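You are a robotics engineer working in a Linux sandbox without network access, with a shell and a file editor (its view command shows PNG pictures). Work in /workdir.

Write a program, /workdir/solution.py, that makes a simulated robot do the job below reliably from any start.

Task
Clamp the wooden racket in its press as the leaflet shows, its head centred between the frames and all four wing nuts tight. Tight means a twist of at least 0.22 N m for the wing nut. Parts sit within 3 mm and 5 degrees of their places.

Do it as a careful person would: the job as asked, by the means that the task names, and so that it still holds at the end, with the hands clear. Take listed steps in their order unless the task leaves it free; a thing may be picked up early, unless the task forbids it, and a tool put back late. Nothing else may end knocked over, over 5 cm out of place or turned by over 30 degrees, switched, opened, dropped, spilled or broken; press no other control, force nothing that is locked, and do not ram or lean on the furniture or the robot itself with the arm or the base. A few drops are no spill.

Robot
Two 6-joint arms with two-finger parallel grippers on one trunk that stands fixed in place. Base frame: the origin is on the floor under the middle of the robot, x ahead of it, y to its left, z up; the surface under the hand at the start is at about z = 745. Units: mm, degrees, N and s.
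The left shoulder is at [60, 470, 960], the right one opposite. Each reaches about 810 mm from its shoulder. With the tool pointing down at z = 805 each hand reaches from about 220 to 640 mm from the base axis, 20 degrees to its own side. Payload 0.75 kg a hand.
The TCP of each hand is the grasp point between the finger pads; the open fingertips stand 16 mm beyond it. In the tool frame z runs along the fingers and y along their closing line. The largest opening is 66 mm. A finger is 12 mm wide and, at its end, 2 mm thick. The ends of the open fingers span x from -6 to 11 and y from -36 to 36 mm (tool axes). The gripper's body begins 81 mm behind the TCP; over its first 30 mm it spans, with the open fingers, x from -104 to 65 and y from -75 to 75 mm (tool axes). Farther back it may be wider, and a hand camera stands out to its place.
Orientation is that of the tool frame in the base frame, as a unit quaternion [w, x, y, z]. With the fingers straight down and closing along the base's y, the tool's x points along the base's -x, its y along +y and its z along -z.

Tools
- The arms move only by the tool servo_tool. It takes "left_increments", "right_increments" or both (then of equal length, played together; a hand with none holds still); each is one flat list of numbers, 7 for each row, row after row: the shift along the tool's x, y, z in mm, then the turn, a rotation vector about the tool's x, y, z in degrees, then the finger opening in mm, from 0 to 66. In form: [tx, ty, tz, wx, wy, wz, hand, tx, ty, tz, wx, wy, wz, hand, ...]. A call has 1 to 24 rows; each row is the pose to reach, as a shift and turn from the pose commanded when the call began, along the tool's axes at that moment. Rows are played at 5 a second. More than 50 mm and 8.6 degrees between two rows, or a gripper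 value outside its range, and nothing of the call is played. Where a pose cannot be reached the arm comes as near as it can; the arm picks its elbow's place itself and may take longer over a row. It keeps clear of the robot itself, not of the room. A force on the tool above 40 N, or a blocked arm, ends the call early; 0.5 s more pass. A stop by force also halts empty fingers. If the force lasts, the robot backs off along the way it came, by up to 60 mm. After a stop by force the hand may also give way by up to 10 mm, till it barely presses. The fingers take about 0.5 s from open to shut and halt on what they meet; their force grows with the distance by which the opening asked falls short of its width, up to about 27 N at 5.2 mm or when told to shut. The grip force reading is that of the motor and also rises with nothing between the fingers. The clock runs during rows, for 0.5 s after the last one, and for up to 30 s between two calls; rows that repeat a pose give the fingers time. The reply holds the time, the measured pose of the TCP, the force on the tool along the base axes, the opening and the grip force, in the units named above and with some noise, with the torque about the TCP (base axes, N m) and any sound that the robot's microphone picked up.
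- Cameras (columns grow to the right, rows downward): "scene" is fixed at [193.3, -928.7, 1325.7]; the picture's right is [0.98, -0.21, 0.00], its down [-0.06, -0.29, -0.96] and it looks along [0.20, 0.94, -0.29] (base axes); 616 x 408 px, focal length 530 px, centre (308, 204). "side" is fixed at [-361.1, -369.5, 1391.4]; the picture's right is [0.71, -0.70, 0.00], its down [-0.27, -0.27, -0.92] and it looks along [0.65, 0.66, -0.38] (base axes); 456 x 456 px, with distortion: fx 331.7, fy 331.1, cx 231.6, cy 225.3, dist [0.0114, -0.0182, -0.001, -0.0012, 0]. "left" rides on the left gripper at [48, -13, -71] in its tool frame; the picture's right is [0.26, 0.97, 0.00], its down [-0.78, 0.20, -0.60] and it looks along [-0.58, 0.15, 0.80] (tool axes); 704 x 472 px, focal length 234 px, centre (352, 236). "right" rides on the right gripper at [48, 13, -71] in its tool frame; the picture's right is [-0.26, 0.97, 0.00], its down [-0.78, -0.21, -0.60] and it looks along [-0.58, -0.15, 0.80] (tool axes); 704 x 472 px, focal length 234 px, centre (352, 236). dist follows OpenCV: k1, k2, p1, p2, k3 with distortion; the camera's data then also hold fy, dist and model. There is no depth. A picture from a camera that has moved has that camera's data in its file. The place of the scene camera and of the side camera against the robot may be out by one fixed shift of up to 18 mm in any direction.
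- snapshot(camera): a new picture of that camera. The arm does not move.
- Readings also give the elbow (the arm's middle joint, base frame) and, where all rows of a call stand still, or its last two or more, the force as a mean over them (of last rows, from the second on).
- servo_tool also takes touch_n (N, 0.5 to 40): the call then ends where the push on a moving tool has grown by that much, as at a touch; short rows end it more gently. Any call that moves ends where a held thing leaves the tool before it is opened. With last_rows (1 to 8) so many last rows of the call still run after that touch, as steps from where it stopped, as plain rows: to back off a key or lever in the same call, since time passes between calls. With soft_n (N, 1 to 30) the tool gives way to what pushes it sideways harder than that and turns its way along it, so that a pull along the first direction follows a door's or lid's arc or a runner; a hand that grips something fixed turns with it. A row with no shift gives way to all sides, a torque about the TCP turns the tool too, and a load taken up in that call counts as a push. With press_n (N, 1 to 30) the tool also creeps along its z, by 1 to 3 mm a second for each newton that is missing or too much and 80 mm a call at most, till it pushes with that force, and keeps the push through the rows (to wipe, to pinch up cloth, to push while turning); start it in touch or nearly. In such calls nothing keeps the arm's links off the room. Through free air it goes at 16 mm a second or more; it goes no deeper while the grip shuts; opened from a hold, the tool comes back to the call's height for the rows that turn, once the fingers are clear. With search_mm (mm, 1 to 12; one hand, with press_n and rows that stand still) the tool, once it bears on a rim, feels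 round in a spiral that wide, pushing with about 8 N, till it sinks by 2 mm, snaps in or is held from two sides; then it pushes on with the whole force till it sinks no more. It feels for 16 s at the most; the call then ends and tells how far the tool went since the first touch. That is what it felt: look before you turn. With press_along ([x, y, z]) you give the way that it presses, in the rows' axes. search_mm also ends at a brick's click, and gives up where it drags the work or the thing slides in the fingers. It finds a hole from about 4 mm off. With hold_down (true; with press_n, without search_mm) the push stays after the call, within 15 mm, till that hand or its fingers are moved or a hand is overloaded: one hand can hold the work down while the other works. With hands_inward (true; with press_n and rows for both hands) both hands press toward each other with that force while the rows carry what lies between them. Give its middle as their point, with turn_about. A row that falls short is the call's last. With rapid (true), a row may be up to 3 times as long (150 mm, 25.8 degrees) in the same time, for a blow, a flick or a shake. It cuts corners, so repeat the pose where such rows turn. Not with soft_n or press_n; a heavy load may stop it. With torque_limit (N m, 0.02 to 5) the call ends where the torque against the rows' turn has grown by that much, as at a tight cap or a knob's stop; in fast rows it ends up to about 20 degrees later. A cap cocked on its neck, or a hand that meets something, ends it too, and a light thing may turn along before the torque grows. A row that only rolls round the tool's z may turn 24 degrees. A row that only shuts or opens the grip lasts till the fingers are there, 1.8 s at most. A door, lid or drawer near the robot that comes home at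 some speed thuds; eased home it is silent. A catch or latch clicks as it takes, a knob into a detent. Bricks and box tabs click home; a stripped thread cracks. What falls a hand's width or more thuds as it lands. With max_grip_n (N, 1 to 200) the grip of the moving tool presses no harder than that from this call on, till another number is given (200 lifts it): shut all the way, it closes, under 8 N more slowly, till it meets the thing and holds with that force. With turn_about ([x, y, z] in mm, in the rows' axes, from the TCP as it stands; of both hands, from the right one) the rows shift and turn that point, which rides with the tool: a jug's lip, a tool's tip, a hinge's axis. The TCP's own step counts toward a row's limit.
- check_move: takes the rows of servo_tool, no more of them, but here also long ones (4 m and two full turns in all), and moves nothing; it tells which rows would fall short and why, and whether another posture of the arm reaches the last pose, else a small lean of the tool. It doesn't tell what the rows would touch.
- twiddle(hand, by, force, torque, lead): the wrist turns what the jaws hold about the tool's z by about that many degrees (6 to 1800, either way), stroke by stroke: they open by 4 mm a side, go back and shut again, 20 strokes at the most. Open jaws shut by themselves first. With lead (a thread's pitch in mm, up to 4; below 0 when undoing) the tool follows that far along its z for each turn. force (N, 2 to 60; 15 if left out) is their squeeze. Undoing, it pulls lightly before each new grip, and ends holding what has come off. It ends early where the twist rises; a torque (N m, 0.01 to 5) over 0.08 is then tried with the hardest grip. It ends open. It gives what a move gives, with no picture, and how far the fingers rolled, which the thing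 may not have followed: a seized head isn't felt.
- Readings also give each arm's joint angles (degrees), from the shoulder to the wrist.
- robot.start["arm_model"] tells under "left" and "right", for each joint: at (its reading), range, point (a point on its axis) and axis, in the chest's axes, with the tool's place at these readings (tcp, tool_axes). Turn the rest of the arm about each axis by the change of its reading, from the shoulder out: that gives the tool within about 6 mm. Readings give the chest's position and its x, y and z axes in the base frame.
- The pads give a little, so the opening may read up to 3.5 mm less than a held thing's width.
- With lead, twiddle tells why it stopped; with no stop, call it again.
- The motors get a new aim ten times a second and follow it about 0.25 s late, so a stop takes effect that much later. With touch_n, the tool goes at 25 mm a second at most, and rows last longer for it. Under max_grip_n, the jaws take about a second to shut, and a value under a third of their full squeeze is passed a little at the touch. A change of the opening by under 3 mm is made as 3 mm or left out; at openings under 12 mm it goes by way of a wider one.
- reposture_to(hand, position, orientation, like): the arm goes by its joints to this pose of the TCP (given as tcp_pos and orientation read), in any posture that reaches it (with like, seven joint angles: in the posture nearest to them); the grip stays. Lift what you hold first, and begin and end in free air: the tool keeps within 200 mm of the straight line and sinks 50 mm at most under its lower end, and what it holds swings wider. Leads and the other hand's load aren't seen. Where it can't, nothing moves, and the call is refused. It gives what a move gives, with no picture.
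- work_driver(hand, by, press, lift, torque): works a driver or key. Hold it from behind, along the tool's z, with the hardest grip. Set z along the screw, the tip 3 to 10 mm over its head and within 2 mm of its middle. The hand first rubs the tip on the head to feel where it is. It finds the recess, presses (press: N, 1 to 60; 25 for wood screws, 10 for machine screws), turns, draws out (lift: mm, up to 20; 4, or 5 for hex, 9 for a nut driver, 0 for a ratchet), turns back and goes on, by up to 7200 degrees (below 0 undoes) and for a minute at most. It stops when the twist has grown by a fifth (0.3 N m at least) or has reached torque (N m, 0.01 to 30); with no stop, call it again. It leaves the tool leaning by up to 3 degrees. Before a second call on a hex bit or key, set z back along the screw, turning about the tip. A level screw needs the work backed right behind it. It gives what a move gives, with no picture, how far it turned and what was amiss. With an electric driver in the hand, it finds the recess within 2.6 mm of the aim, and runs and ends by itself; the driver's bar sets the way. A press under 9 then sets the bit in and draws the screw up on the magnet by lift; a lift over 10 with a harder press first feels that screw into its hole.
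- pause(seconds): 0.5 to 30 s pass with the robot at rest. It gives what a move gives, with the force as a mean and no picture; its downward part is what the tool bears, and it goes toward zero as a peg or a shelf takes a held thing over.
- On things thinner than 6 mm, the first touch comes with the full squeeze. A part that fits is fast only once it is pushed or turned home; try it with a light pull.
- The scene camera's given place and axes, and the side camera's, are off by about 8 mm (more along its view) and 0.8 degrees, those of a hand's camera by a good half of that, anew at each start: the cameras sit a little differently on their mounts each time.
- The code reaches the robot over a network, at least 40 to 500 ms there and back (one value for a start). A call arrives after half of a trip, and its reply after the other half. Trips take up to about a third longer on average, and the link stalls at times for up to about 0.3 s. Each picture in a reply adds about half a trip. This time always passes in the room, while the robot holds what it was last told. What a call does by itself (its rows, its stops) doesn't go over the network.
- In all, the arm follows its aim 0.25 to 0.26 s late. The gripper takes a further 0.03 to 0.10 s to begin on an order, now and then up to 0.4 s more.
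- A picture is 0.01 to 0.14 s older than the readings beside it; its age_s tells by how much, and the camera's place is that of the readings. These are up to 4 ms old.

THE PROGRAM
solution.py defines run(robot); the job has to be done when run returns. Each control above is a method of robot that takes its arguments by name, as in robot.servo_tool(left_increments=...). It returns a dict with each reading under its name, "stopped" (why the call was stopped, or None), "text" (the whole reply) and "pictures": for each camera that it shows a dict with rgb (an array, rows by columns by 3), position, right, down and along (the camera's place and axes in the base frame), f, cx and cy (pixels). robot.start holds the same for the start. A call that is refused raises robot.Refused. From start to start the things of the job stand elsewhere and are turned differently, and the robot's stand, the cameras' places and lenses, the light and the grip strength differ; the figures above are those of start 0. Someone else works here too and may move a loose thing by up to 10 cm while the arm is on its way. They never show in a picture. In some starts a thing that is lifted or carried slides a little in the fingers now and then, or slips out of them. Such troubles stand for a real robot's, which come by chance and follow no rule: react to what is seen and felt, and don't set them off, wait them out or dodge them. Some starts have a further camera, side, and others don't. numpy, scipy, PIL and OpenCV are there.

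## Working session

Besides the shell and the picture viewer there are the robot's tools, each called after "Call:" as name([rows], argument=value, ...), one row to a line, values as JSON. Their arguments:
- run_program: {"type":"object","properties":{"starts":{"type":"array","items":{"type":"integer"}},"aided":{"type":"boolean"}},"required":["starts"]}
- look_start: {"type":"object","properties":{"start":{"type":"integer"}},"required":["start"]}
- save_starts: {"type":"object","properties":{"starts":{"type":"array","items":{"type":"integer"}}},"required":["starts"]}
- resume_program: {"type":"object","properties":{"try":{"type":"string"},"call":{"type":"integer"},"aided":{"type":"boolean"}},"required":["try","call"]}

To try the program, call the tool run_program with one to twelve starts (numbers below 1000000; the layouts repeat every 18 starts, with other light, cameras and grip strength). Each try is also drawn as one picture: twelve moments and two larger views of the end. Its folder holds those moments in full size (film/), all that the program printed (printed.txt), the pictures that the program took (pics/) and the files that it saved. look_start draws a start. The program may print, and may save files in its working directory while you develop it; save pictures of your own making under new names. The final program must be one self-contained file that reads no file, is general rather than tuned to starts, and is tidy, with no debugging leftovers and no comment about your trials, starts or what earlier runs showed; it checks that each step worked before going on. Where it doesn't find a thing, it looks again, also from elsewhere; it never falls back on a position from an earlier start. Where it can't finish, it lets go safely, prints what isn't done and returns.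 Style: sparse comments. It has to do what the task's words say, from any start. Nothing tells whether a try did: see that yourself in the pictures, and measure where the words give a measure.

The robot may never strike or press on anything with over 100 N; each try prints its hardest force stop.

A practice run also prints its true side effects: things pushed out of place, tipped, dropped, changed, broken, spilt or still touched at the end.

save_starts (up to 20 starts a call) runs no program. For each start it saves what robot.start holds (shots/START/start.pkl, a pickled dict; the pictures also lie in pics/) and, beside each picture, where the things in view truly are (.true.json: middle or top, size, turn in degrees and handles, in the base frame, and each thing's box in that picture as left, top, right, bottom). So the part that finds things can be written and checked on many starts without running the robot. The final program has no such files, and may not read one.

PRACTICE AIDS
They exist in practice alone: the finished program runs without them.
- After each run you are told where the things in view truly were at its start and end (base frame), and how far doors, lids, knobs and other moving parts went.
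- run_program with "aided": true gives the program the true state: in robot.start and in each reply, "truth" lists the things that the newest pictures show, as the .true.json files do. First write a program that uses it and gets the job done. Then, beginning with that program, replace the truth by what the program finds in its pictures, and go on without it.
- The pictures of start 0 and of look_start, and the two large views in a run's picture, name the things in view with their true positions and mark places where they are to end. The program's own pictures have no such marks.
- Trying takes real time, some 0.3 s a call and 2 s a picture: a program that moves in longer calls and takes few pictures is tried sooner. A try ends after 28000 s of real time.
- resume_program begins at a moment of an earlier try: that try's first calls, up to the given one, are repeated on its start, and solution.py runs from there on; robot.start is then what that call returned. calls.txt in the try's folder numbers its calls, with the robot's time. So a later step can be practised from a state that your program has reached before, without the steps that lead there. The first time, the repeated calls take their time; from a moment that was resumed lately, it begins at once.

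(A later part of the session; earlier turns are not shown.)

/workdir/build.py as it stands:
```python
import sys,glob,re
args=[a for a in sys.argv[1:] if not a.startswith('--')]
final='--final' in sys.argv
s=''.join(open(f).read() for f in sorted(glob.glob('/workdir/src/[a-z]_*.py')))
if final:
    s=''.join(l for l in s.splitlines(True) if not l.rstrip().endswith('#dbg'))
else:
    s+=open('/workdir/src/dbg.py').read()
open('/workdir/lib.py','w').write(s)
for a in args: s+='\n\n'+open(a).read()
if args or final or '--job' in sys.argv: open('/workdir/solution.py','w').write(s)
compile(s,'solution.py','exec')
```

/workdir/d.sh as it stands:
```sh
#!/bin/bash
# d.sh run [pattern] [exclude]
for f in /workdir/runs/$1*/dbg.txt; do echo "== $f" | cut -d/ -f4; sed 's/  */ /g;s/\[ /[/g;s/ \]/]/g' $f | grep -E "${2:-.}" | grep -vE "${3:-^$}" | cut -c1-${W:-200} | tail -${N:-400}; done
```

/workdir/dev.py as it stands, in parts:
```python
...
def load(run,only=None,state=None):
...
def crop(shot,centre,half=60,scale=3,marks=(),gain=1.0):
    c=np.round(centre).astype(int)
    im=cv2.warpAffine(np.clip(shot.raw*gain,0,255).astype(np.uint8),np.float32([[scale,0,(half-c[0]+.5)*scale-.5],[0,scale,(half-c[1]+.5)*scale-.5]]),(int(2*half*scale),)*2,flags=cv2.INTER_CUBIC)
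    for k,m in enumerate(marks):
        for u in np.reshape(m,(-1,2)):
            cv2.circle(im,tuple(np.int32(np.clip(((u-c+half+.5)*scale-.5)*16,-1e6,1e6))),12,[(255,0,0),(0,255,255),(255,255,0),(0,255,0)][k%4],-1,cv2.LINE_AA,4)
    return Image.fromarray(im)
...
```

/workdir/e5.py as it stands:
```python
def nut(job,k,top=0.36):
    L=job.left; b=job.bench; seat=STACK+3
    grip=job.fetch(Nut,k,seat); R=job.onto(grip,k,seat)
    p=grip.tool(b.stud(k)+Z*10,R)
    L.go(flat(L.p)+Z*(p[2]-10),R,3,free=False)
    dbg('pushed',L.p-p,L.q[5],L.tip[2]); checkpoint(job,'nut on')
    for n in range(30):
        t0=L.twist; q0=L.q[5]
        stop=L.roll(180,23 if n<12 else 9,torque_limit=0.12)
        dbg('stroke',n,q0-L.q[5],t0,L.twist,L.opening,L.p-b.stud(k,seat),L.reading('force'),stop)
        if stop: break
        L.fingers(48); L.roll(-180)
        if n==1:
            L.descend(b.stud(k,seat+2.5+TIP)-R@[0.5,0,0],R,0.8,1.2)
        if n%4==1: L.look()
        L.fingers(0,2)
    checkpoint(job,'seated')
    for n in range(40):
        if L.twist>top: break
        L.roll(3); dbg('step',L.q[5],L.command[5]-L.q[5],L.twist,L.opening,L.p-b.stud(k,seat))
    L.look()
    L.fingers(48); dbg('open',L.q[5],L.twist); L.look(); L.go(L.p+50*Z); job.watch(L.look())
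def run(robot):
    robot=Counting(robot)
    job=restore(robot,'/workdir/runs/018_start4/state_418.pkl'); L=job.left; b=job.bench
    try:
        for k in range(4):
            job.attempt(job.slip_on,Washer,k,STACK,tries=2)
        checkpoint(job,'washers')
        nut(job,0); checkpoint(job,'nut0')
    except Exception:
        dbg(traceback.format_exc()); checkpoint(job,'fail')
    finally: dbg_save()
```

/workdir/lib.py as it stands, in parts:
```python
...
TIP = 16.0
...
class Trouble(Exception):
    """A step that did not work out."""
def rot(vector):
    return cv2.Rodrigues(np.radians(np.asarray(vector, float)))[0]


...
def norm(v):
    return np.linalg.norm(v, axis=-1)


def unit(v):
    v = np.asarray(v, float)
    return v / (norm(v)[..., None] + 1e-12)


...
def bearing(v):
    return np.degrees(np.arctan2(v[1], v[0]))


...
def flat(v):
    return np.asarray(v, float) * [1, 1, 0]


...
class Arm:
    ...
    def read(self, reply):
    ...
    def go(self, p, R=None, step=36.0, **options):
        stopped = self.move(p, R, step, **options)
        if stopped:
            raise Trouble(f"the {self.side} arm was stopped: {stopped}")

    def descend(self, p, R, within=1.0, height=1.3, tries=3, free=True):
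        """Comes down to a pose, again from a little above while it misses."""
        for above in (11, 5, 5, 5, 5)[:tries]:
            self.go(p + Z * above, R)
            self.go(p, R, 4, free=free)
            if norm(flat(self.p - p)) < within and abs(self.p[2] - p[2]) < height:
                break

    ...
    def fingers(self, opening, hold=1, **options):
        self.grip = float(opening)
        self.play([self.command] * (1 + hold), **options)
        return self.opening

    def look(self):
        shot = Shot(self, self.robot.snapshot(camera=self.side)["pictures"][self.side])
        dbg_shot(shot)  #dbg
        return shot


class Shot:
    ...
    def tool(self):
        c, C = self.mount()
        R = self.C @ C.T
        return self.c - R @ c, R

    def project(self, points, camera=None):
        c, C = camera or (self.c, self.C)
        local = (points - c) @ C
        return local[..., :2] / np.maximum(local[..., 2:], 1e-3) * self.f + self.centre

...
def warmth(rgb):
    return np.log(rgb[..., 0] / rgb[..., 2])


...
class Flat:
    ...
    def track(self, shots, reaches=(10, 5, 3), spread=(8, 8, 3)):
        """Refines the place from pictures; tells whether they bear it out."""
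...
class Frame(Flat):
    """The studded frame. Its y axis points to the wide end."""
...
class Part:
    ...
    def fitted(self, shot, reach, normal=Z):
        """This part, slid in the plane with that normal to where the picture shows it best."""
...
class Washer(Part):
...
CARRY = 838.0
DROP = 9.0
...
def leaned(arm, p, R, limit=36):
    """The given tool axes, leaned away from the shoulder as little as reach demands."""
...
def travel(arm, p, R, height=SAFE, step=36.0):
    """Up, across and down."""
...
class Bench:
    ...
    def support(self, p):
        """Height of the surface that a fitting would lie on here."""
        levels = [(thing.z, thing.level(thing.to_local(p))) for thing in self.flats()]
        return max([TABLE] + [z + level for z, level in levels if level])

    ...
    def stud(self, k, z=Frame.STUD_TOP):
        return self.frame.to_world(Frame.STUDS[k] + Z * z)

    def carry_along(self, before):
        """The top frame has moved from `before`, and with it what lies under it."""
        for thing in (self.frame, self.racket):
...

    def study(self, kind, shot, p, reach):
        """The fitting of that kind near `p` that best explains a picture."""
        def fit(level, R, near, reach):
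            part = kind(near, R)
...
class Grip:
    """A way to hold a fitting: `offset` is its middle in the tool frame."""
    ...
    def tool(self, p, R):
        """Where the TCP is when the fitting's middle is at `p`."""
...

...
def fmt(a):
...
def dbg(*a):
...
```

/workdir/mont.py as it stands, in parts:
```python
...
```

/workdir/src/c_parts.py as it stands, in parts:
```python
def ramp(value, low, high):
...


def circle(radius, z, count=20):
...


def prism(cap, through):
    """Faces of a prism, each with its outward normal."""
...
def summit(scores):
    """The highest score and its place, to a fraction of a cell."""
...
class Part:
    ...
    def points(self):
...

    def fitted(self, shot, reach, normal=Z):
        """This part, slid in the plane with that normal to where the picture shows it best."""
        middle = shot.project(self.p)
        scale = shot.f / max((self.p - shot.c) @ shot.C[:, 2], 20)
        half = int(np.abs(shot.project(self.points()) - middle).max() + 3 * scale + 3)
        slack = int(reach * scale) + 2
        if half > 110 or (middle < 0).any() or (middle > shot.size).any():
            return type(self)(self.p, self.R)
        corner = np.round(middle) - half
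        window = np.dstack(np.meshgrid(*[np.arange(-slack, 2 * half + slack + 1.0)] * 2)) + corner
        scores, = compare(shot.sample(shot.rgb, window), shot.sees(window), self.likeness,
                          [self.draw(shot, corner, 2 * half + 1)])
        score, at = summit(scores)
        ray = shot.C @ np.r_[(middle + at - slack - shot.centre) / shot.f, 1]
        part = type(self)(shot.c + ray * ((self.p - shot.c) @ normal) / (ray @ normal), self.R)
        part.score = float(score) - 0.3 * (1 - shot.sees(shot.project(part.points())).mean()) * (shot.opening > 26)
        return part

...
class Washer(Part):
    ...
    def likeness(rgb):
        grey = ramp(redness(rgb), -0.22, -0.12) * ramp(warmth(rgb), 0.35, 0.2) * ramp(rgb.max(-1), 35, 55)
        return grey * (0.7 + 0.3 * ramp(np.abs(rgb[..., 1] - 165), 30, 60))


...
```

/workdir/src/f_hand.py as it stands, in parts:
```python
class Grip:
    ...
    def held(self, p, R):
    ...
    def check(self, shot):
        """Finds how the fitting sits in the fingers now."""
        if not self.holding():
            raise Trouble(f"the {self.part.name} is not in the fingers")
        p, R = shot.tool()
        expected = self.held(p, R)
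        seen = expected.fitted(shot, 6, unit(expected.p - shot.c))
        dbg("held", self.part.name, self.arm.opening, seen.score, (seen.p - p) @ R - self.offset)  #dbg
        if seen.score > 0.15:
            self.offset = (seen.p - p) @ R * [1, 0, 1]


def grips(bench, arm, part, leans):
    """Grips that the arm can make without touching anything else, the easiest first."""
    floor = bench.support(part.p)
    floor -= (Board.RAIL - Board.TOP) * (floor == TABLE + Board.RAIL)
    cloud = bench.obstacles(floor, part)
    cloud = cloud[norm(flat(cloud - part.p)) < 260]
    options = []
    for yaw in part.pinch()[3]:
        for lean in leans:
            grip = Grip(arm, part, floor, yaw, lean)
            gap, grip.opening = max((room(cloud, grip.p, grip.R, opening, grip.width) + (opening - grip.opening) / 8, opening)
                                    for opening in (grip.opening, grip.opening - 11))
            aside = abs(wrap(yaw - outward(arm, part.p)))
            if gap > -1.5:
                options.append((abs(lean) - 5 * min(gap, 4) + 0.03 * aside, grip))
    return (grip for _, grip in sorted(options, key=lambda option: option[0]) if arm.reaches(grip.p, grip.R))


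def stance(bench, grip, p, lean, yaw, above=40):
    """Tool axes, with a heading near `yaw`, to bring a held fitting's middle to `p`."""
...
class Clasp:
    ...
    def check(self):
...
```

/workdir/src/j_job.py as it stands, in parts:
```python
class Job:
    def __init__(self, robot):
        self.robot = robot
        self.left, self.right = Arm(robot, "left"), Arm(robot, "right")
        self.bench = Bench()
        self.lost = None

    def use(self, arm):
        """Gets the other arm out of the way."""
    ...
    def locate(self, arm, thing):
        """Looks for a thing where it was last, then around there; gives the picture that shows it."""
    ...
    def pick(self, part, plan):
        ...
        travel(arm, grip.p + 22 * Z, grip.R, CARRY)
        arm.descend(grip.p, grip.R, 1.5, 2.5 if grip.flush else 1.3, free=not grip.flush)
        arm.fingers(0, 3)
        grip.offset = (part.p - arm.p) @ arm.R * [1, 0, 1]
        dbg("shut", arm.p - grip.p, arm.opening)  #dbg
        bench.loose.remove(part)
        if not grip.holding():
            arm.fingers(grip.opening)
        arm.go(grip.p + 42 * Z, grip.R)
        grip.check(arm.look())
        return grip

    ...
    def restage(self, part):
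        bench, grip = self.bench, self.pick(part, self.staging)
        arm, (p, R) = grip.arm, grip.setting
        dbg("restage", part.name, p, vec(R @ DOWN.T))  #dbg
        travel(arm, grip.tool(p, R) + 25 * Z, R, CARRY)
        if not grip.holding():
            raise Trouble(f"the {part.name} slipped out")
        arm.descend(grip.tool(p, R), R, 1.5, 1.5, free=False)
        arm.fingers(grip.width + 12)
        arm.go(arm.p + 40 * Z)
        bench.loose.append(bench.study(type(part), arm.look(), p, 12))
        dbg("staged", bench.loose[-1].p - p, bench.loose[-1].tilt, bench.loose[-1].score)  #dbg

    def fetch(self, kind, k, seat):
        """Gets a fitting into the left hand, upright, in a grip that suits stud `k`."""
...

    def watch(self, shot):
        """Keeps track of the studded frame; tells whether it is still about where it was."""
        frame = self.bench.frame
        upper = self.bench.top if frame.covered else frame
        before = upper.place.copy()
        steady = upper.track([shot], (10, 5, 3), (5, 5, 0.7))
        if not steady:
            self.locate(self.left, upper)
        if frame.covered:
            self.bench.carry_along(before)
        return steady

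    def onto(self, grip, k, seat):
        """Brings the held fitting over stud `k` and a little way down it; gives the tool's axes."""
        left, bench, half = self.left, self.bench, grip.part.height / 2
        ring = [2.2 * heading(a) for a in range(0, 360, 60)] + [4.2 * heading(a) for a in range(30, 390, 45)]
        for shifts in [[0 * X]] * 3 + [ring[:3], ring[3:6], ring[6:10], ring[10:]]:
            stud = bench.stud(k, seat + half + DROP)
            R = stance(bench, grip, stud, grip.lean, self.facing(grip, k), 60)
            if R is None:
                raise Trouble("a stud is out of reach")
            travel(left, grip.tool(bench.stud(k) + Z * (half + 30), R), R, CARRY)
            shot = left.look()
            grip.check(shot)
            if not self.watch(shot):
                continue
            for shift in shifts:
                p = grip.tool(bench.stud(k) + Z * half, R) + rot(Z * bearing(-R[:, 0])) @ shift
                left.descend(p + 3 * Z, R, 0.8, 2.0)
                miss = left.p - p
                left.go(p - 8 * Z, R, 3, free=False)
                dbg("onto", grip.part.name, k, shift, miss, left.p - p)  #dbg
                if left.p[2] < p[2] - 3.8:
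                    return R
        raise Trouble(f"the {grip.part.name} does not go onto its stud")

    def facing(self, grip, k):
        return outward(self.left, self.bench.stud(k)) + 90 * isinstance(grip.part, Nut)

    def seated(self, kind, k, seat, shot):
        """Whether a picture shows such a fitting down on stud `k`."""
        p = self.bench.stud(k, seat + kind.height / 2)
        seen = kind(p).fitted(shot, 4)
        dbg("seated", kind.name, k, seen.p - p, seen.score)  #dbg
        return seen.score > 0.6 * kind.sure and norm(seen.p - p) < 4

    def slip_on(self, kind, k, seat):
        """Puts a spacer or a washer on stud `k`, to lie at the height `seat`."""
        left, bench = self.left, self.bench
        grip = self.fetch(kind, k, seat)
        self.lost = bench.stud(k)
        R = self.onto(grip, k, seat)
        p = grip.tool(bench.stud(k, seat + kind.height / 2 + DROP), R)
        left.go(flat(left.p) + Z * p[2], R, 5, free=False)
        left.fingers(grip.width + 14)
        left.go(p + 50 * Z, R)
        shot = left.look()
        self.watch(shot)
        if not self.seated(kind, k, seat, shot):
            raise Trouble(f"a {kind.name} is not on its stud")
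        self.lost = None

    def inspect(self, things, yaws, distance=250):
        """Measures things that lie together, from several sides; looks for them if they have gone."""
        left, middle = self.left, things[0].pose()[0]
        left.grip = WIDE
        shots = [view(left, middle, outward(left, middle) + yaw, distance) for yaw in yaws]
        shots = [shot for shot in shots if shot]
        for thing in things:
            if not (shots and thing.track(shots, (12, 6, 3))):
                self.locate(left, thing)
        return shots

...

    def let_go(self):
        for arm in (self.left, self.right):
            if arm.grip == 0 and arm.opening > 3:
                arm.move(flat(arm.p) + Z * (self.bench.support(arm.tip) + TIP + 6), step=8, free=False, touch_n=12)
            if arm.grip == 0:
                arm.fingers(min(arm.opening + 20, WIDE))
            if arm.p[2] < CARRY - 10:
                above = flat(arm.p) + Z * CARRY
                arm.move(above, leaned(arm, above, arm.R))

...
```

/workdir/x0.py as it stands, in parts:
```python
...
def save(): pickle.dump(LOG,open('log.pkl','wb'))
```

```bash
cd /workdir && cat > an17.py <<'E'
from dev import *
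lib.VERBOSE=False
def depth(e,s):
    kind=type(e); ray=unit(e.p-s.c)
    ds=np.arange(-9,9.1,1.0); sc=[kind(e.p+ray*d,e.R).fitted(s,1.5,ray).score for d in ds]
    i=np.clip(np.argmax(sc),3,15); c=np.polyfit(ds[i-3:i+4],sc[i-3:i+4],2); d=-c[1]/2/c[0]
    return d,norm(e.p-s.c),max(sc)
for run,state in (('020','runs/018_start4/state_418.pkl'),('016_start4','runs/016_start4/state_298.pkl'),('016_start1','runs/016_start1/state_225.pkl'),('016_start6','runs/016_start6/state_149.pkl')):
    job,shots=load(run,state=state); b=job.bench; print(run,job.left.errors[12:18],job.right.errors[12:18]); c=0
    for n,s in shots.items():
        p,R=s.tool()
        if n<41 or p[2]>830 or (run!='020' and n>int(state[-7:-4])) or p[1]>150 and p[0]>400: continue
        kind=Washer if run=='020' else Spacer
        if 28<s.opening<44:
            at=p+R@[3.5,0,12]; at[2]=b.support(at)+4
            e=b.study(kind,s,at,10)
            if e.tilt<5 and e.score>.5: print(n,s.arm.side,'free',e.p,fmt(depth(e,s)))
        elif 15<s.opening<22:
            e=kind(p+R@[3.5,0,12]); e=e.fitted(s,6,unit(e.p-s.c))
            if e.score>.5: print(n,s.arm.side,'held',(e.p-p)@R,fmt(depth(e,s)))
E
python3 an17.py | sed 's/  */ /g;s/\[ /[/g;s/ \]/]/g'
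```

```text
020 [-0.12 2.2 -6.91 -0.06 -0.06 -0.14] [-3.87 -0.9 9.08 -0.12 0.37 -0.23]
421 left free [328.63 -61.23 763.5] (1.06 139.32 0.86)
427 left held [4.31 0.27 12.38] (0.97 101.84 0.73)
442 left free [328.74 -117.49 763.5] (1.27 132.61 0.86)
448 left held [3.5 0.07 11.99] (-0.74 101.83 0.65)
467 right free [329.26 -173.71 763.5] (0.15 125.54 0.81)
473 right held [2.88 -0.24 11.64] (-0.54 87.27 0.76)
481 right free [328.82 -61.57 763.5] (0.79 122.77 0.77)
486 left free [327.99 -61.23 763.5] (0.88 139.33 0.85)
494 left held [3.89 0.35 12.15] (0.09 101.83 0.73)
016_start4 [-0.12 2.2 -6.91 -0.06 -0.06 -0.14] [-3.87 -0.9 9.08 -0.12 0.37 -0.23]
70 right free [260.17 16.97 749.75] (1.15 108.35 0.76)
76 left free [258.4 16.31 749.75] (2.55 140.09 0.92)
82 left held [4.67 0.01 12.61] (2.43 101.84 0.92)
147 right free [260.67 17.13 749.75] (1.04 110.66 0.76)
153 left free [259.05 16.36 749.75] (2.06 140.43 0.90)
159 left held [3.52 -0.07 12.02] (3.89 101.83 0.88)
169 left free [384.7 330.69 758.75] (2.65 156.69 0.67)
184 right held [3.84 -0.01 12.18] (2.91 87.27 0.81)
192 right free [258.54 30.59 749.75] (0.31 125.12 0.58)
197 left free [256.72 33.63 749.75] (2.96 137.15 0.89)
201 left free [257.62 32.99 749.75] (2.88 137.78 0.82)
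207 left held [4.15 -0.17 12.37] (6.60 101.84 0.87)
252 left free [286.76 -79.08 758.75] (2.00 139.66 0.82)
258 left held [4.77 0.08 12.65] (4.09 101.85 0.87)
016_start1 [0.67 -0.71 7.15 0.54 -0.1 -0.06] [4.47 -0.51 0.19 0.13 -0.02 -0.01]
48 right free [302.66 -155.07 758.75] (4.93 134.56 0.78)
54 right held [4.32 -0.14 12.39] (2.95 95.73 0.88)
62 right free [290.09 -0.34 749.75] (0.65 131.81 0.61)
67 left free [289.26 0.31 749.75] (1.82 124.91 0.72)
73 left held [3.91 -0.08 12.23] (3.81 87.77 0.86)
90 right free [298.34 -229.48 758.75] (3.76 133.41 0.78)
96 right held [3.58 0.01 12.04] (3.46 95.73 0.89)
104 right free [290.76 0.65 749.75] (0.17 130.16 0.68)
109 left free [290.06 1.02 749.75] (1.54 127.89 0.62)
115 left held [3.51 -0.06 12.01] (3.37 87.77 0.84)
136 right free [483.12 -247.97 749.75] (0.01 135.60 0.80)
142 right held [3.95 -0.15 12.2] (1.66 95.73 0.87)
150 right free [290.17 -0.67 749.75] (0.59 130.87 0.62)
155 left free [289.28 -0.02 749.75] (4.35 113.90 0.84)
161 left held [4.06 0.61 12.21] (7.37 87.77 0.91)
190 right free [314.49 -292.64 758.75] (1.76 134.26 0.80)
196 right held [4.58 0.06 12.56] (4.29 95.74 0.80)
204 right free [289.9 -0.35 749.75] (-0.03 131.29 0.65)
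209 left free [289.25 0.16 749.75] (1.39 128.22 0.68)
215 left held [5.2 -0.04 12.92] (2.84 87.78 0.86)
016_start6 [2.17 -1.54 2.92 -0.15 -0.34 -0.32] [-1.63 -1.24 4.38 0.19 0.21 -0.03]
46 left free [209.88 -47.45 758.75] (2.06 132.40 0.82)
52 left held [4.2 0.08 12.38] (2.03 91.80 0.72)
67 left free [408.79 -41.24 749.75] (-0.13 128.58 0.85)
77 left held [4.72 0.34 12.64] (2.28 91.82 0.90)
92 left free [409.89 -82.69 749.75] (-0.45 123.64 0.77)
102 left held [4.76 0. 12.7] (3.28 91.82 0.93)
128 left free [397.29 83.25 749.75] (0.66 129.88 0.85)
134 left held [4.5 0.06 12.55] (2.36 91.82 0.91)
```

```bash
cd /workdir && cat >> src/c_parts.py <<'E'


class Stud(Part):
    """The threaded end of a stud, with `p` at its very top."""
    name, width, bore, sure, shiny = "stud", 5.2, 0.0, 0.25, False
    faces = prism(circle(2.6, -0.5, 12), -13 * Z)

    @staticmethod
    def likeness(rgb):
        return ramp(warmth(rgb), 0.55, 0.3) * ramp(rgb.max(-1), 185, 130)
E
python3 build.py; cat > an18.py <<'E'
from dev import *
lib.VERBOSE=False
ims=[]
for run,state in (('020','runs/018_start4/state_418.pkl'),('016_start4','runs/016_start4/state_298.pkl'),('016_start1','runs/016_start1/state_225.pkl'),('016_start6','runs/016_start6/state_149.pkl')):
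    job,shots=load(run,state=state); b=job.bench; print(run); last=None
    for n,s in shots.items():
        p,R=s.tool()
        if n<41 or s.arm.side!='left' or not 15<s.opening<22 or (run!='020' and n>int(state[-7:-4])): continue
        k=np.argmin([norm(b.stud(k)-p) for k in range(4)])
        if norm(b.stud(k)-p)>90 or (k==last and run!='020'): continue
        last=k
        if run!='020': b.frame.track([s],(10,5,3),(5,5,.7))
        st=Stud(b.stud(k)).fitted(s,7); d=st.p-b.stud(k); h=unit(flat(st.p-s.c))
        print(n,k,'along %.2f cross %.2f score %.2f'%(d@h,np.cross(h,d)[2],st.score))
        ims.append(crop(s,s.project(b.stud(k,40)),30,4,[s.project(st.points())]))
W=Image.new('RGB',(240*5,240*3))
for i,im in enumerate(ims[:15]): W.paste(im,(240*(i%5),240*(i//5)))
W.save('v/a.png')
E
python3 an18.py
```

```text
020
430 0 along -1.50 cross 0.40 score 0.71
451 1 along -5.71 cross -0.51 score 0.55
497 1 along -3.31 cross 1.59 score 0.68
016_start4
85 0 along -1.58 cross 0.11 score 0.56
162 1 along -0.63 cross 0.35 score 0.58
210 2 along -1.00 cross 0.59 score 0.53
261 3 along -1.37 cross 0.58 score 0.52
016_start1
76 0 along -1.58 cross 0.03 score 0.52
118 1 along -0.87 cross 0.47 score 0.47
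164 2 along -0.71 cross 0.32 score 0.53
218 3 along -0.80 cross 0.37 score 0.33
016_start6
56 0 along -1.63 cross 0.38 score 0.58
80 1 along -2.42 cross 0.63 score 0.57
105 2 along -0.81 cross 0.27 score 0.45
137 3 along -1.46 cross 0.52 score 0.56
```

View /workdir/v/a.png

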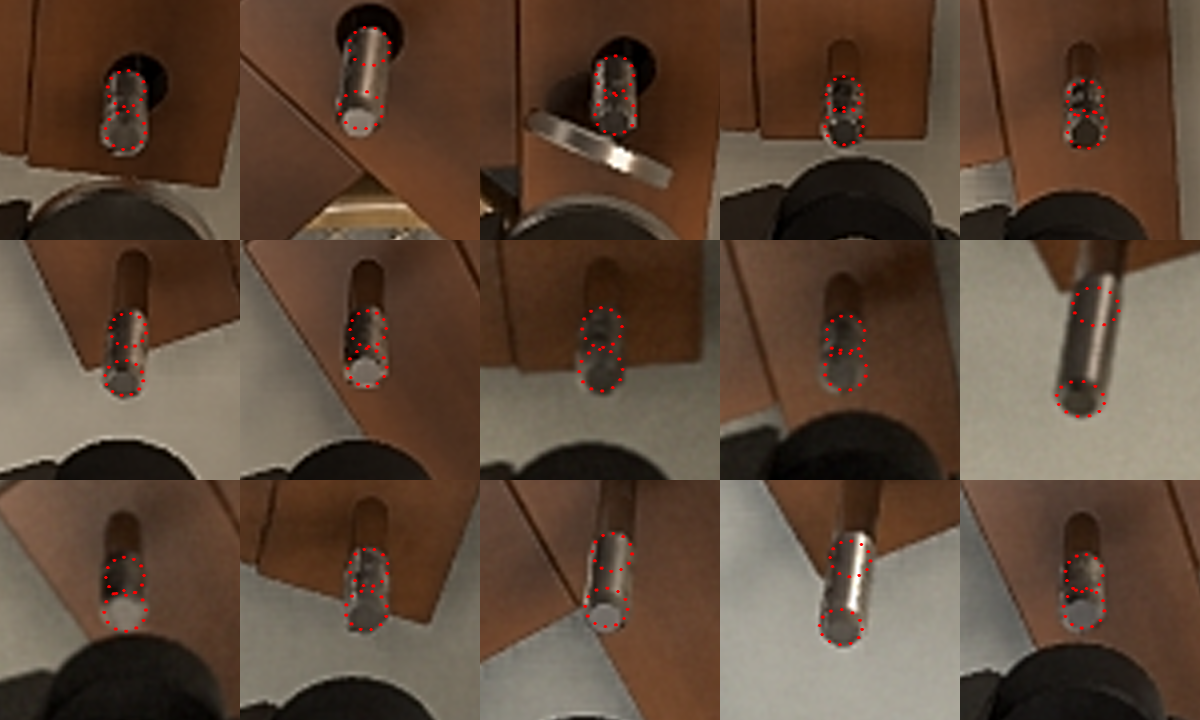

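```bash
cd /workdir && python3 - <<'E'
s=open('src/c_parts.py').read()
s=s.replace('''    faces = prism(circle(2.6, -0.5, 12), -13 * Z)
''','''    faces = prism(circle(2.7, -0.4, 12), -14.6 * Z)
''')
s=s.replace('''        return ramp(warmth(rgb), 0.55, 0.3) * ramp(rgb.max(-1), 185, 130)
''','''        return ramp(warmth(rgb), 0.55, 0.3) * ramp(rgb.max(-1), 185, 130)

    def sighted(self, shots):
        """Where the lines of sight cross, trusting their bearings most; None if they don't."""
        rows, sides = [Z / 2], [self.p[2] / 2]
        for shot in shots:
            seen = self.fitted(shot, 8)
            dbg("stud", seen.p - self.p, seen.score)  #dbg
            if seen.score < self.sure:
                return None
            across = unit(np.cross(Z, seen.p - shot.c))
            for row in (4 * across, 1.2 * np.cross(unit(seen.p - shot.c), across)):
                rows.append(row)
                sides.append(row @ seen.p)
        p, (misfit,), *_ = np.linalg.lstsq(rows, sides, rcond=None)
        dbg("sighted", p - self.p, misfit)  #dbg
        return p if misfit < 9 else None
''')
open('src/c_parts.py','w').write(s)

s=open('src/f_hand.py').read()
a=s.index("        p, R = shot.tool()\n        expected"); b=s.index("def grips(")
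s=s[:a]+'''        p, R = shot.tool()
        fits = []
        for pivot in (0, -20, 20, -40, 40, 65):
            expected = self.held(p, R)
            expected.R = rot(R[:, 1] * pivot) @ expected.R
            seen = expected.fitted(shot, 6, unit(expected.p - shot.c))
            fits.append((seen.score - 0.04 * bool(pivot), pivot, seen.p))
        score, pivot, seen = max(fits, key=lambda fit: fit[0])
        dbg("held", self.part.name, self.arm.opening, np.array([f[0] for f in fits]), (seen - p) @ R - self.offset)  #dbg
        if score > 0.15:
            self.offset = (seen - p) @ R * [1, 0, 1]
            if abs(pivot) > 20:
                raise Trouble(f"the {self.part.name} has turned in the fingers")

    def put(self, p, R):
        """Sets the fitting down with its middle at `p`."""
        arm = self.arm
        travel(arm, self.tool(p, R) + 25 * Z, R, CARRY)
        arm.descend(self.tool(p, R), R, 1.5, 1.5, free=False)
        arm.fingers(self.width + 12)
        arm.go(arm.p + 40 * Z)


'''+s[b:]
open('src/f_hand.py','w').write(s)

s=open('src/j_job.py').read()
s=s.replace('''        self.lost = None

    def use(''','''        self.lost = self.in_hand = None

    def use(''')
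s=s.replace('''        arm.go(grip.p + 42 * Z, grip.R)
        grip.check(arm.look())''','''        arm.go(grip.p + 42 * Z, grip.R)
        self.in_hand = grip
        grip.check(arm.look())''')
a=s.index("        travel(arm, grip.tool(p, R) + 25 * Z, R, CARRY)\n        if not grip.holding"); b=s.index("        bench.loose.append(bench.study(type(part), arm.look(), p, 12))")
s=s[:a]+"        grip.put(p, R)\n"+s[b:]
a=s.index("    def onto("); b=s.index("    def facing(")
s=s[:a]+'''    def aim(self, grip, k):
        """Sights stud `k` from both sides of the held fitting; gives its top and the tool's axes for it."""
        left, bench = self.left, self.bench
        for _ in range(4):
            stud = bench.stud(k)
            R = stance(bench, grip, stud - grip.travel * Z, grip.lean, self.facing(grip, k), 60)
            if R is None:
                raise Trouble("a stud is out of reach")
            shots = []
            for side in (-24, 46):
                p = grip.tool(stud + Z * (grip.part.height / 2 + 30), R) + side * R[:, 1]
                travel(left, p, leaned(left, p, R), CARRY)
                shots.append(left.look())
            grip.check(shots[-1])
            top = Stud(stud).sighted(shots)
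            if top is not None:
                return top, R
            self.regain()
        raise Trouble("a stud does not show")

    def onto(self, grip, k, seat):
        """Brings the held fitting over stud `k` and a little way down it; gives the stud's top and the tool's axes."""
        left, half = self.left, grip.part.height / 2
        grip.travel = Frame.STUD_TOP - seat - half - DROP
        for shifts in ([0], [0, -1.4], [0, 1.4], [1.5j, -1.5j], [-2.6, 2.6], [-2 + 2j, -2 - 2j], [2 + 2j, 2 - 2j]):
            top, R = self.aim(grip, k)
            for shift in shifts:
                p = grip.tool(top + Z * half, R) + rot(Z * bearing(-R[:, 0])) @ [np.real(shift), np.imag(shift), 0]
                left.descend(p + 3 * Z, R, 0.6, 2.0, 5)
                miss = left.p - p
                left.go(p - 7 * Z, R, 2.5, free=False)
                left.look()  #dbg
                dbg("onto", grip.part.name, k, shift, miss @ rot(Z * bearing(-R[:, 0])), (left.p - p) @ rot(Z * bearing(-R[:, 0])))  #dbg
                if left.p[2] < p[2] - 3.6:
                    return top, R
            left.go(p + 12 * Z, R)
        raise Trouble(f"the {grip.part.name} does not go onto its stud")

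'''+s[b:]
a=s.index("    def watch("); b=s.index("    def aim(")
s=s[:a]+'''    def regain(self):
        """Finds the press again."""
        bench = self.bench
        if bench.frame.covered:
            before = bench.top.place.copy()
            self.locate(self.left, bench.top)
            bench.carry_along(before)
        else:
            self.locate(self.left, bench.frame)

'''+s[b:]
a=s.index("    def seated("); b=s.index("    def inspect(")
s=s[:a]+'''    def slip_on(self, kind, k, seat):
        """Puts a spacer or a washer on stud `k`, to lie at the height `seat`."""
        left = self.left
        grip = self.fetch(kind, k, seat)
        top, R = self.onto(grip, k, seat)
        self.lost = top
        p = grip.tool(top - grip.travel * Z, R)
        left.go(flat(left.p) + Z * p[2], R, 5, free=False)
        grip.check(left.look())
        left.fingers(grip.width + 14)
        left.go(p + 50 * Z, R)
        place = top + Z * (seat + kind.height / 2 - Frame.STUD_TOP)
        seen = kind(place).fitted(left.look(), 4)
        dbg("seated", kind.name, k, seen.p - place, seen.score)  #dbg
        if seen.score < 0.6 * kind.sure or norm(seen.p - place) > 4:
            raise Trouble(f"a {kind.name} is not on its stud")
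        self.lost = None

'''+s[b:]
s=s.replace('''    def let_go(self):
        for arm in''','''    def let_go(self):
        grip, self.in_hand = self.in_hand, None
        if grip and grip.arm.grip == 0 and grip.arm.opening > 2:
            grip.put(grip.part.p, grip.R)
            self.lost = grip.part.p
        for arm in''')
open('src/j_job.py','w').write(s)
s=open('e5.py').read()
s=s.replace("R=job.onto(grip,k,seat)\n    p=grip.tool(b.stud(k)+Z*10,R)","st,R=job.onto(grip,k,seat); job.in_hand=None; home=st+Z*(seat-46)\n    p=grip.tool(st+Z*10,R)").replace("b.stud(k,seat+2.5+TIP)","home+Z*(2.5+TIP)").replace("b.stud(k,seat)","home").replace("job.watch(L.look())","L.look()").replace("L=job.left; b=job.bench\n    try","L=job.left; b=job.bench; job.in_hand=None\n    try")
open('e5.py','w').write(s)
E
python3 build.py e5.py; python3 an18.py | tr '\n' ';'
```

```text
020;430 0 along -0.76 cross 0.40 score 0.79;451 1 along -4.90 cross -0.56 score 0.63;497 1 along -2.82 cross 1.54 score 0.69;016_start4;85 0 along -1.22 cross 0.08 score 0.56;162 1 along -0.68 cross 0.01 score 0.61;210 2 along -0.72 cross 0.56 score 0.60;261 3 along -1.16 cross 0.52 score 0.60;016_start1;76 0 along -1.20 cross -0.00 score 0.51;118 1 along -0.37 cross 0.16 score 0.47;164 2 along -1.17 cross 0.36 score 0.61;218 3 along -0.96 cross 0.17 score 0.36;016_start6;56 0 along -1.31 cross 0.33 score 0.58;80 1 along -2.02 cross 0.47 score 0.60;105 2 along -0.98 cross 0.42 score 0.54;137 3 along -1.01 cross 0.39 score 0.57;
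```

Call:
resume_program(try="018_start4", call=418)

```text
start 4: the program ran to its end; ended at 1056 s after 184 calls; force stops 0; side effects: none; picture: runs/021_start4/film.png
truly, at the start (base frame, mm): studded press frame middle [481.0, 209.0, 768.0], turned -91.0 degrees; wooden racket middle [333.0, 327.0, 756.0], turned -91.0 degrees; top press frame middle [632.0, 547.0, 759.0], turned -114.0 degrees; black spacer middle [284.0, -79.0, 759.0], turned 46.0 degrees; steel washer middle [326.0, -61.0, 763.0], turned 90.0 degrees; black spacer middle [428.0, -219.0, 755.0], turned -98.0 degrees; steel washer middle [326.0, -117.0, 763.0], turned 90.0 degrees; black spacer middle [427.0, -114.0, 754.0], turned -79.0 degrees; steel washer middle [326.0, -173.0, 763.0], turned 90.0 degrees; black spacer middle [278.0, -117.0, 759.0], turned 7.0 degrees; steel washer middle [326.0, -229.0, 763.0], turned 90.0 degrees; wing nut middle [369.0, -57.0, 761.0], turned -101.0 degrees; wing nut middle [384.0, -117.0, 764.0], turned -180.0 degrees; wing nut middle [384.0, -173.0, 764.0], turned -180.0 degrees; wing nut middle [384.0, -229.0, 764.0], turned -180.0 degrees; fittings board middle [326.0, -145.0, 753.0], turned -90.0 degrees
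truly, at the end (base frame, mm): studded press frame middle [456.0, 277.0, 768.0], turned -91.0 degrees; wooden racket middle [455.0, 69.0, 760.0], turned -90.0 degrees; top press frame middle [455.0, 277.0, 780.0], turned -91.0 degrees; steel washer middle [556.0, 393.0, 777.0], turned 170.0 degrees; steel washer middle [360.0, 396.0, 777.0], turned 120.0 degrees; steel washer middle [532.0, 157.0, 777.0], turned 128.0 degrees; steel washer middle [326.0, -54.0, 763.0], turned 72.0 degrees; wing nut middle [368.0, -59.0, 761.0], turned -101.0 degrees; wing nut middle [384.0, -117.0, 764.0], turned -180.0 degrees; wing nut middle [384.0, -173.0, 764.0], turned -180.0 degrees; wing nut middle [384.0, -229.0, 764.0], turned -180.0 degrees; fittings board middle [326.0, -145.0, 753.0], turned -90.0 degrees; red scrap tray middle [491.0, -475.0, 759.0], turned -90.0 degrees; white butt cap middle [471.0, -589.0, 760.0], turned -90.0 degrees
```

```bash
cd /workdir && ./d.sh 021 '.' 'scan|candid|track Board|shut|close' | head -130
```

```text
021_start4
[427] held washer 20.80 [0.71 0.5 0.33 0.46 0.25 0.28] [0.32 0.48 0.09]
[432] held washer 20.80 [0.34 0.16 0.15 0.13 0.13 0.13] [0.07 0.31 -0.01]
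[432] stud [-1.17 -0.21 0.] 0.78
[432] stud [-0.74 1.08 0.] 0.74
[432] sighted [0.01 0.4 -1.53] 0.86
[436] onto washer 0 0 [0.33 0.2 2.79] [-0.62 0.13 -7.35]
[438] held washer 20.80 [0.39 0.25 0.22 0.24 0.27 0.21] [0.17 0.14 0.06]
[441] seated washer 0 [0.91 0.24 0.] 0.78
[450] held washer 20.80 [0.66 0.38 0.35 0.35 0.39 0.45] [-1.05 -0.12 -0.51]
[455] held washer 20.80 [0.64 0.4 0.36 0.35 0.29 0.32] [0.25 0.36 0.07]
[455] stud [-4.8 2.93 0.] 0.67
[455] stud [-1.96 3.67 0.] 0.47
[455] sighted [-1.73 1.01 -3.25] 3.70
[465] onto washer 1 0 [0.13 -0.18 3.01] [-0.56 0.03 -8.12]
[467] held washer 20.80 [0.72 0.48 0.33 0.4 0.33 0.35] [0.07 0.16 0.01]
[470] seated washer 1 [1.94 -0.78 0.] 0.76
[479] held washer 20.80 [0.75 0.48 0.29 0.48 0.28 0.21] [0.56 -0.08 0.31]
[479] restage washer [328.7 -61.52 764.3] [0. 0. 71.53]
[487] staged [-0.24 0.24 -0.8] 0.00 0.75
[502] held washer 20.50 [0.71 0.49 0.31 0.43 0.4 0.37] [0.21 0.28 0.08]
[507] held washer 20.50 [0.42 0.22 0.29 0.19 0.16 0.29] [0.1 0.23 0.02]
[507] stud [-0.98 0.23 0.] 0.65
[507] stud [-0.48 1.2 0.] 0.62
[507] sighted [-0.02 0.25 -1.27] 0.57
[517] onto washer 2 0 [-0.27 -0.12 3.67] [-0.63 -0.18 -7.56]
[519] held washer 20.50 [0.57 0.35 0.28 0.31 0.22 0.3] [0.07 0.17 0.01]
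[522] seated washer 2 [1.76 -0.75 0.] 0.75
[533] held washer 20.80 [0.7 0.46 0.28 0.46 0.22 0.19] [0.87 -0.07 0.47]
[533] restage washer [328.7 -61.52 764.3] [0. 0. 71.53]
[541] staged [-1.5 0.52 -0.8] 0.00 0.75
[552] held washer 20.50 [0.69 0.46 0.29 0.42 0.27 0.29] [0.03 0.12 -0.]
[557] held washer 20.50 [0.43 0.22 0.41 0.22 0.34 0.44] [-4.6 -2.9 -2.03]
[557] TROUBLE slip_on the washer has turned in the fingers
[586] held washer 20.50 [0.57 0.36 0.24 0.34 0.21 0.22] [0.42 0.24 0.19]
[591] held washer 20.50 [0.31 0.17 0.33 0.2 0.35 0.41] [-5.49 -3.05 -2.39]
[591] TROUBLE slip_on the washer has turned in the fingers
[602] Traceback (most recent call last):
 File "solution.py", line 1756, in run
 job.attempt(job.slip_on,Washer,k,STACK,tries=2)
 ~~~~~~~~~~~^^^^^^^^^^^^^^^^^^^^^^^^^^^^^^^^^^^^
 File "solution.py", line 1666, in attempt
 return step(*arguments)
 File "solution.py", line 1502, in slip_on
 top, R = self.onto(grip, k, seat)
 ~~~~~~~~~^^^^^^^^^^^^^^^
 File "solution.py", line 1482, in onto
 top, R = self.aim(grip, k)
 ~~~~~~~~^^^^^^^^^
 File "solution.py", line 1470, in aim
 grip.check(shots[-1])
 ~~~~~~~~~~^^^^^^^^^^^
 File "solution.py", line 1177, in check
 raise Trouble(f"the {self.part.name} has turned in the fingers")
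<run_path>.Trouble: the washer has turned in the fingers
[602] CHECKPOINT fail clock 1056.20 cpu 7.02
```

```bash
cd /workdir && python3 - <<'E'
s=open('src/c_parts.py').read()
s=s.replace("prism(circle(2.7, -0.4, 12), -14.6 * Z)","prism(circle(2.7, -1.5, 12), -14.3 * Z)")
s=s.replace('''    def fitted(self, shot, reach, normal=Z):
        """This part, slid in the plane with that normal to where the picture shows it best."""''','''    def fitted(self, shot, reach, normal=Z, along=None):
        """This part, slid in the plane with that normal (and near a line `along`) to where it shows best."""''')
s=s.replace('''        score, at = summit(scores)
        ray =''','''        if along is not None:
            across = unit(shot.project(self.p + along) - middle) @ [[0, 1], [-1, 0]]
            aside = np.dstack(np.meshgrid(*[np.arange(-slack, slack + 1.0)] * 2)) @ across / scale
            scores = scores - np.maximum(np.abs(aside) - 1.2, 0)
        score, at = summit(scores)
        ray =''')
open('src/c_parts.py','w').write(s)
s=open('src/f_hand.py').read()
s=s.replace("seen = expected.fitted(shot, 6, unit(expected.p - shot.c))","seen = expected.fitted(shot, 6, unit(expected.p - shot.c), R[:, 0])")
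s=s.replace("fits.append((seen.score - 0.04 * bool(pivot)","fits.append((seen.score - 0.08 * bool(pivot)")
open('src/f_hand.py','w').write(s)
s=open('e5.py').read()
s=s.replace("018_start4/state_418","021_start4/state_602").replace("for k in range(4):\n            job.attempt","for k in [3]:\n            job.attempt")
open('e5.py','w').write(s)
E
python3 build.py e5.py
```

```text
(no output)
```

Call:
resume_program(try="021_start4", call=602)

```text
start 4: the program ran to its end; ended at 1173 s after 64 calls; force stops 0; side effects: none; picture: runs/022_start4/film.png
truly, at the start (base frame, mm): studded press frame middle [481.0, 209.0, 768.0], turned -91.0 degrees; wooden racket middle [333.0, 327.0, 756.0], turned -91.0 degrees; top press frame middle [632.0, 547.0, 759.0], turned -114.0 degrees; black spacer middle [284.0, -79.0, 759.0], turned 46.0 degrees; steel washer middle [326.0, -61.0, 763.0], turned 90.0 degrees; black spacer middle [428.0, -219.0, 755.0], turned -98.0 degrees; steel washer middle [326.0, -117.0, 763.0], turned 90.0 degrees; black spacer middle [427.0, -114.0, 754.0], turned -79.0 degrees; steel washer middle [326.0, -173.0, 763.0], turned 90.0 degrees; black spacer middle [278.0, -117.0, 759.0], turned 7.0 degrees; steel washer middle [326.0, -229.0, 763.0], turned 90.0 degrees; wing nut middle [369.0, -57.0, 761.0], turned -101.0 degrees; wing nut middle [384.0, -117.0, 764.0], turned -180.0 degrees; wing nut middle [384.0, -173.0, 764.0], turned -180.0 degrees; wing nut middle [384.0, -229.0, 764.0], turned -180.0 degrees; fittings board middle [326.0, -145.0, 753.0], turned -90.0 degrees
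truly, at the end (base frame, mm): studded press frame middle [456.0, 277.0, 768.0], turned -91.0 degrees; wooden racket middle [455.0, 69.0, 760.0], turned -90.0 degrees; top press frame middle [455.0, 277.0, 780.0], turned -91.0 degrees; steel washer middle [556.0, 393.0, 777.0], turned 170.0 degrees; steel washer middle [360.0, 396.0, 777.0], turned 120.0 degrees; steel washer middle [532.0, 157.0, 777.0], turned 128.0 degrees; steel washer middle [330.0, -44.0, 762.0], turned 76.0 degrees; wing nut middle [369.0, -60.0, 761.0], turned -101.0 degrees; wing nut middle [384.0, -117.0, 764.0], turned 180.0 degrees; wing nut middle [384.0, -173.0, 764.0], turned 180.0 degrees; wing nut middle [384.0, -229.0, 764.0], turned 180.0 degrees; fittings board middle [326.0, -145.0, 753.0], turned -90.0 degrees; red scrap tray middle [491.0, -475.0, 759.0], turned -90.0 degrees; white butt cap middle [471.0, -589.0, 760.0], turned -90.0 degrees
```

```bash
cd /workdir && ./d.sh 022 '.' 'candid|track Board|shut' | head -130
```

```text
022_start4
[606] scan win[387 -230 764]/0:0.63 win[388 -174 764]/0:0.67 win[373 -60 761]/90:0.64 win[388 -118 764]/0:0.64 was[329 -55 764]/0:0.74
[610] close washer [328.29 -54.05 763.5] [-0.99 0.54 0.] 0.00 0.80 grip left 270.00 3
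[620] held washer 20.50 [0.61 0.36 0.15 0.33 0.2 0.17] [0.01 0.2 -0.02]
[625] held washer 20.50 [0.33 0.13 0.31 0.16 0.28 0.37] [-5.36 -0.2 -2.81]
[625] TROUBLE slip_on the washer has turned in the fingers
[640] scan win[387 -230 764]/0:0.63 win[388 -174 764]/0:0.68 win[388 -118 764]/0:0.65 win[373 -60 761]/90:0.65 was[331 -51 764]/0:0.72
[644] close washer [329.98 -50.8 763.5] [-1.07 0.53 0.] 0.00 0.79 grip left 270.00 3
[650] held washer 20.50 [0.64 0.38 0.18 0.36 0.25 0.18] [-0.03 0.1 -0.03]
[655] held washer 20.50 [0.35 0.15 0.33 0.17 0.26 0.36] [-5.28 -1.11 -2.64]
[655] TROUBLE slip_on the washer has turned in the fingers
[666] Traceback (most recent call last):
 File "solution.py", line 1760, in run
 job.attempt(job.slip_on,Washer,k,STACK,tries=2)
 ~~~~~~~~~~~^^^^^^^^^^^^^^^^^^^^^^^^^^^^^^^^^^^^
 File "solution.py", line 1670, in attempt
 return step(*arguments)
 File "solution.py", line 1506, in slip_on
 top, R = self.onto(grip, k, seat)
 ~~~~~~~~~^^^^^^^^^^^^^^^
 File "solution.py", line 1486, in onto
 top, R = self.aim(grip, k)
 ~~~~~~~~^^^^^^^^^
 File "solution.py", line 1474, in aim
 grip.check(shots[-1])
 ~~~~~~~~~~^^^^^^^^^^^
 File "solution.py", line 1181, in check
 raise Trouble(f"the {self.part.name} has turned in the fingers")
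<run_path>.Trouble: the washer has turned in the fingers
[666] CHECKPOINT fail clock 1173.40 cpu 4.79
```

```bash
cd /workdir && cat > an15.py <<'E'
from dev import *
lib.VERBOSE=False
ims=[]
for run,ns in (('022',(620,623,625,655)),('021',(432,438,455,507))):
  job,shots=load(run)
  for n in ns:
    if n not in shots: n=min(shots,key=lambda m:abs(m-n))
    s=shots[n]; p,R=s.tool(); w=Washer(p+R@[3.5,0,12]); ims.append(crop(s,s.project(w.p),50,3.4,[s.project(w.points())],1.6))
W=Image.new('RGB',(340*4,340*2))
for i,im in enumerate(ims[:12]): W.paste(im,(340*(i%4),340*(i//4)))
W.save('v/a.png')
E
python3 an15.py
```

```text
(no output)
```

View /workdir/v/a.png

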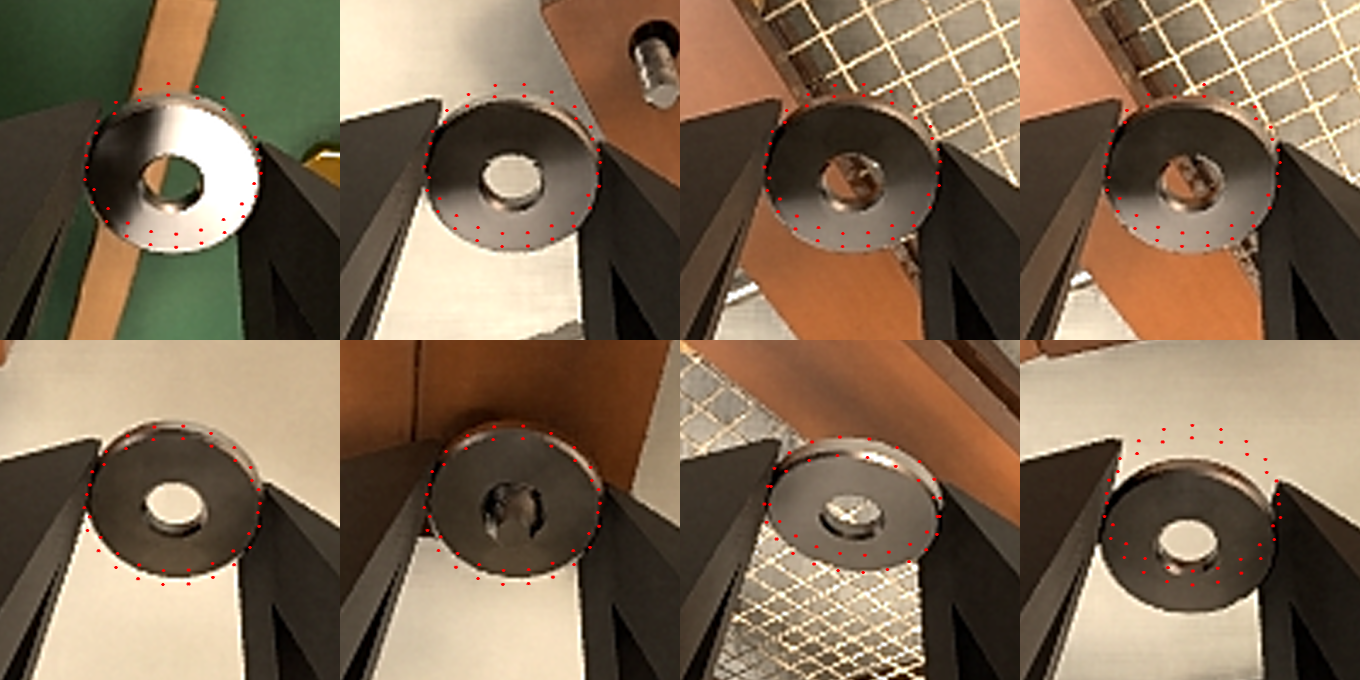

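```bash
cd /workdir && python3 - <<'E'
s=open('src/c_parts.py').read()
s=s.replace("ramp(warmth(rgb), 0.35, 0.2) * ramp(rgb.max(-1), 35, 55)","ramp(warmth(rgb), 0.35, 0.2) * ramp(rgb.max(-1), 12, 24)")
open('src/c_parts.py','w').write(s)
E
python3 build.py e5.py; cat > an15.py <<'E'
from dev import *
for run in ('022','021','020'):
  job,shots=load(run)
  for n,s in shots.items():
    if 19<s.opening<22:
      p,R=s.tool(); g=Grip(s.arm,Washer(p),p[2]-8,0,0); g.axes=R.T; g.offset=np.array([3.5,0,12]); g.holding=lambda:True
      print(n,end=' ')
      try: g.check(s)
      except Trouble as t: print(t)
E
python3 an15.py | sed 's/  */ /g;s/held washer [0-9.]* //' | awk 'NR%2==1 || /turned/' | head -40
```

```text
620 [0.66 0.42 0.17 0.39 0.24 0.12] [-0.66 0.29 -0.39]
625 [0.41 0.19 0.35 0.21 0.28 0.3 ] [-0.82 0.21 -0.46]
653 [0.29 0.11 0.28 0.1 0.2 0.12] [-0.76 0.11 -0.41]
427 [0.74 0.47 0.24 0.44 0.25 0.2 ] [0.81 0.26 0.39]
432 [0.39 0.16 0.13 0.12 0.1 0.1 ] [0.87 0.25 0.42]
438 [0.5 0.3 0.31 0.27 0.31 0.28] [0.97 0.26 0.47]
453 [0.53 0.3 0.26 0.28 0.2 0.19] [0.36 0.2 0.16]
465 [0.72 0.46 0.29 0.36 0.29 0.27] [0.3 0.08 0.14]
479 [0.75 0.46 0.26 0.45 0.23 0.12] [-1.15 -0.3 -0.65]
505 [0.49 0.26 0.29 0.23 0.12 0.1 ] [-3.26 0.44 -1.77]
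517 [0.66 0.35 0.34 0.34 0.2 0.21] [-3.29 0.56 -1.8 ]
533 [0.7 0.45 0.25 0.46 0.17 0.11] [-0.04 -0.18 -0.04]
555 [0.44 0.21 0.25 0.18 0.1 0.15] [-1.07 0.16 -0.58]
586 [0.59 0.35 0.14 0.34 0.15 0.13] [0.14 0.28 0.03]
591 [0.45 0.23 0.35 0.25 0.23 0.33] [-0.13 -0.38 -0.01]
430 [0.45 0.24 0.2 0.21 0.14 0.1 ] [0.99 0.27 0.48]
451 [0.36 0.25 0.17 0.27 0.13 0.09] [5.42 0.86 2.69]
494 [0.74 0.49 0.24 0.44 0.22 0.21] [0.4 0.33 0.16]
```

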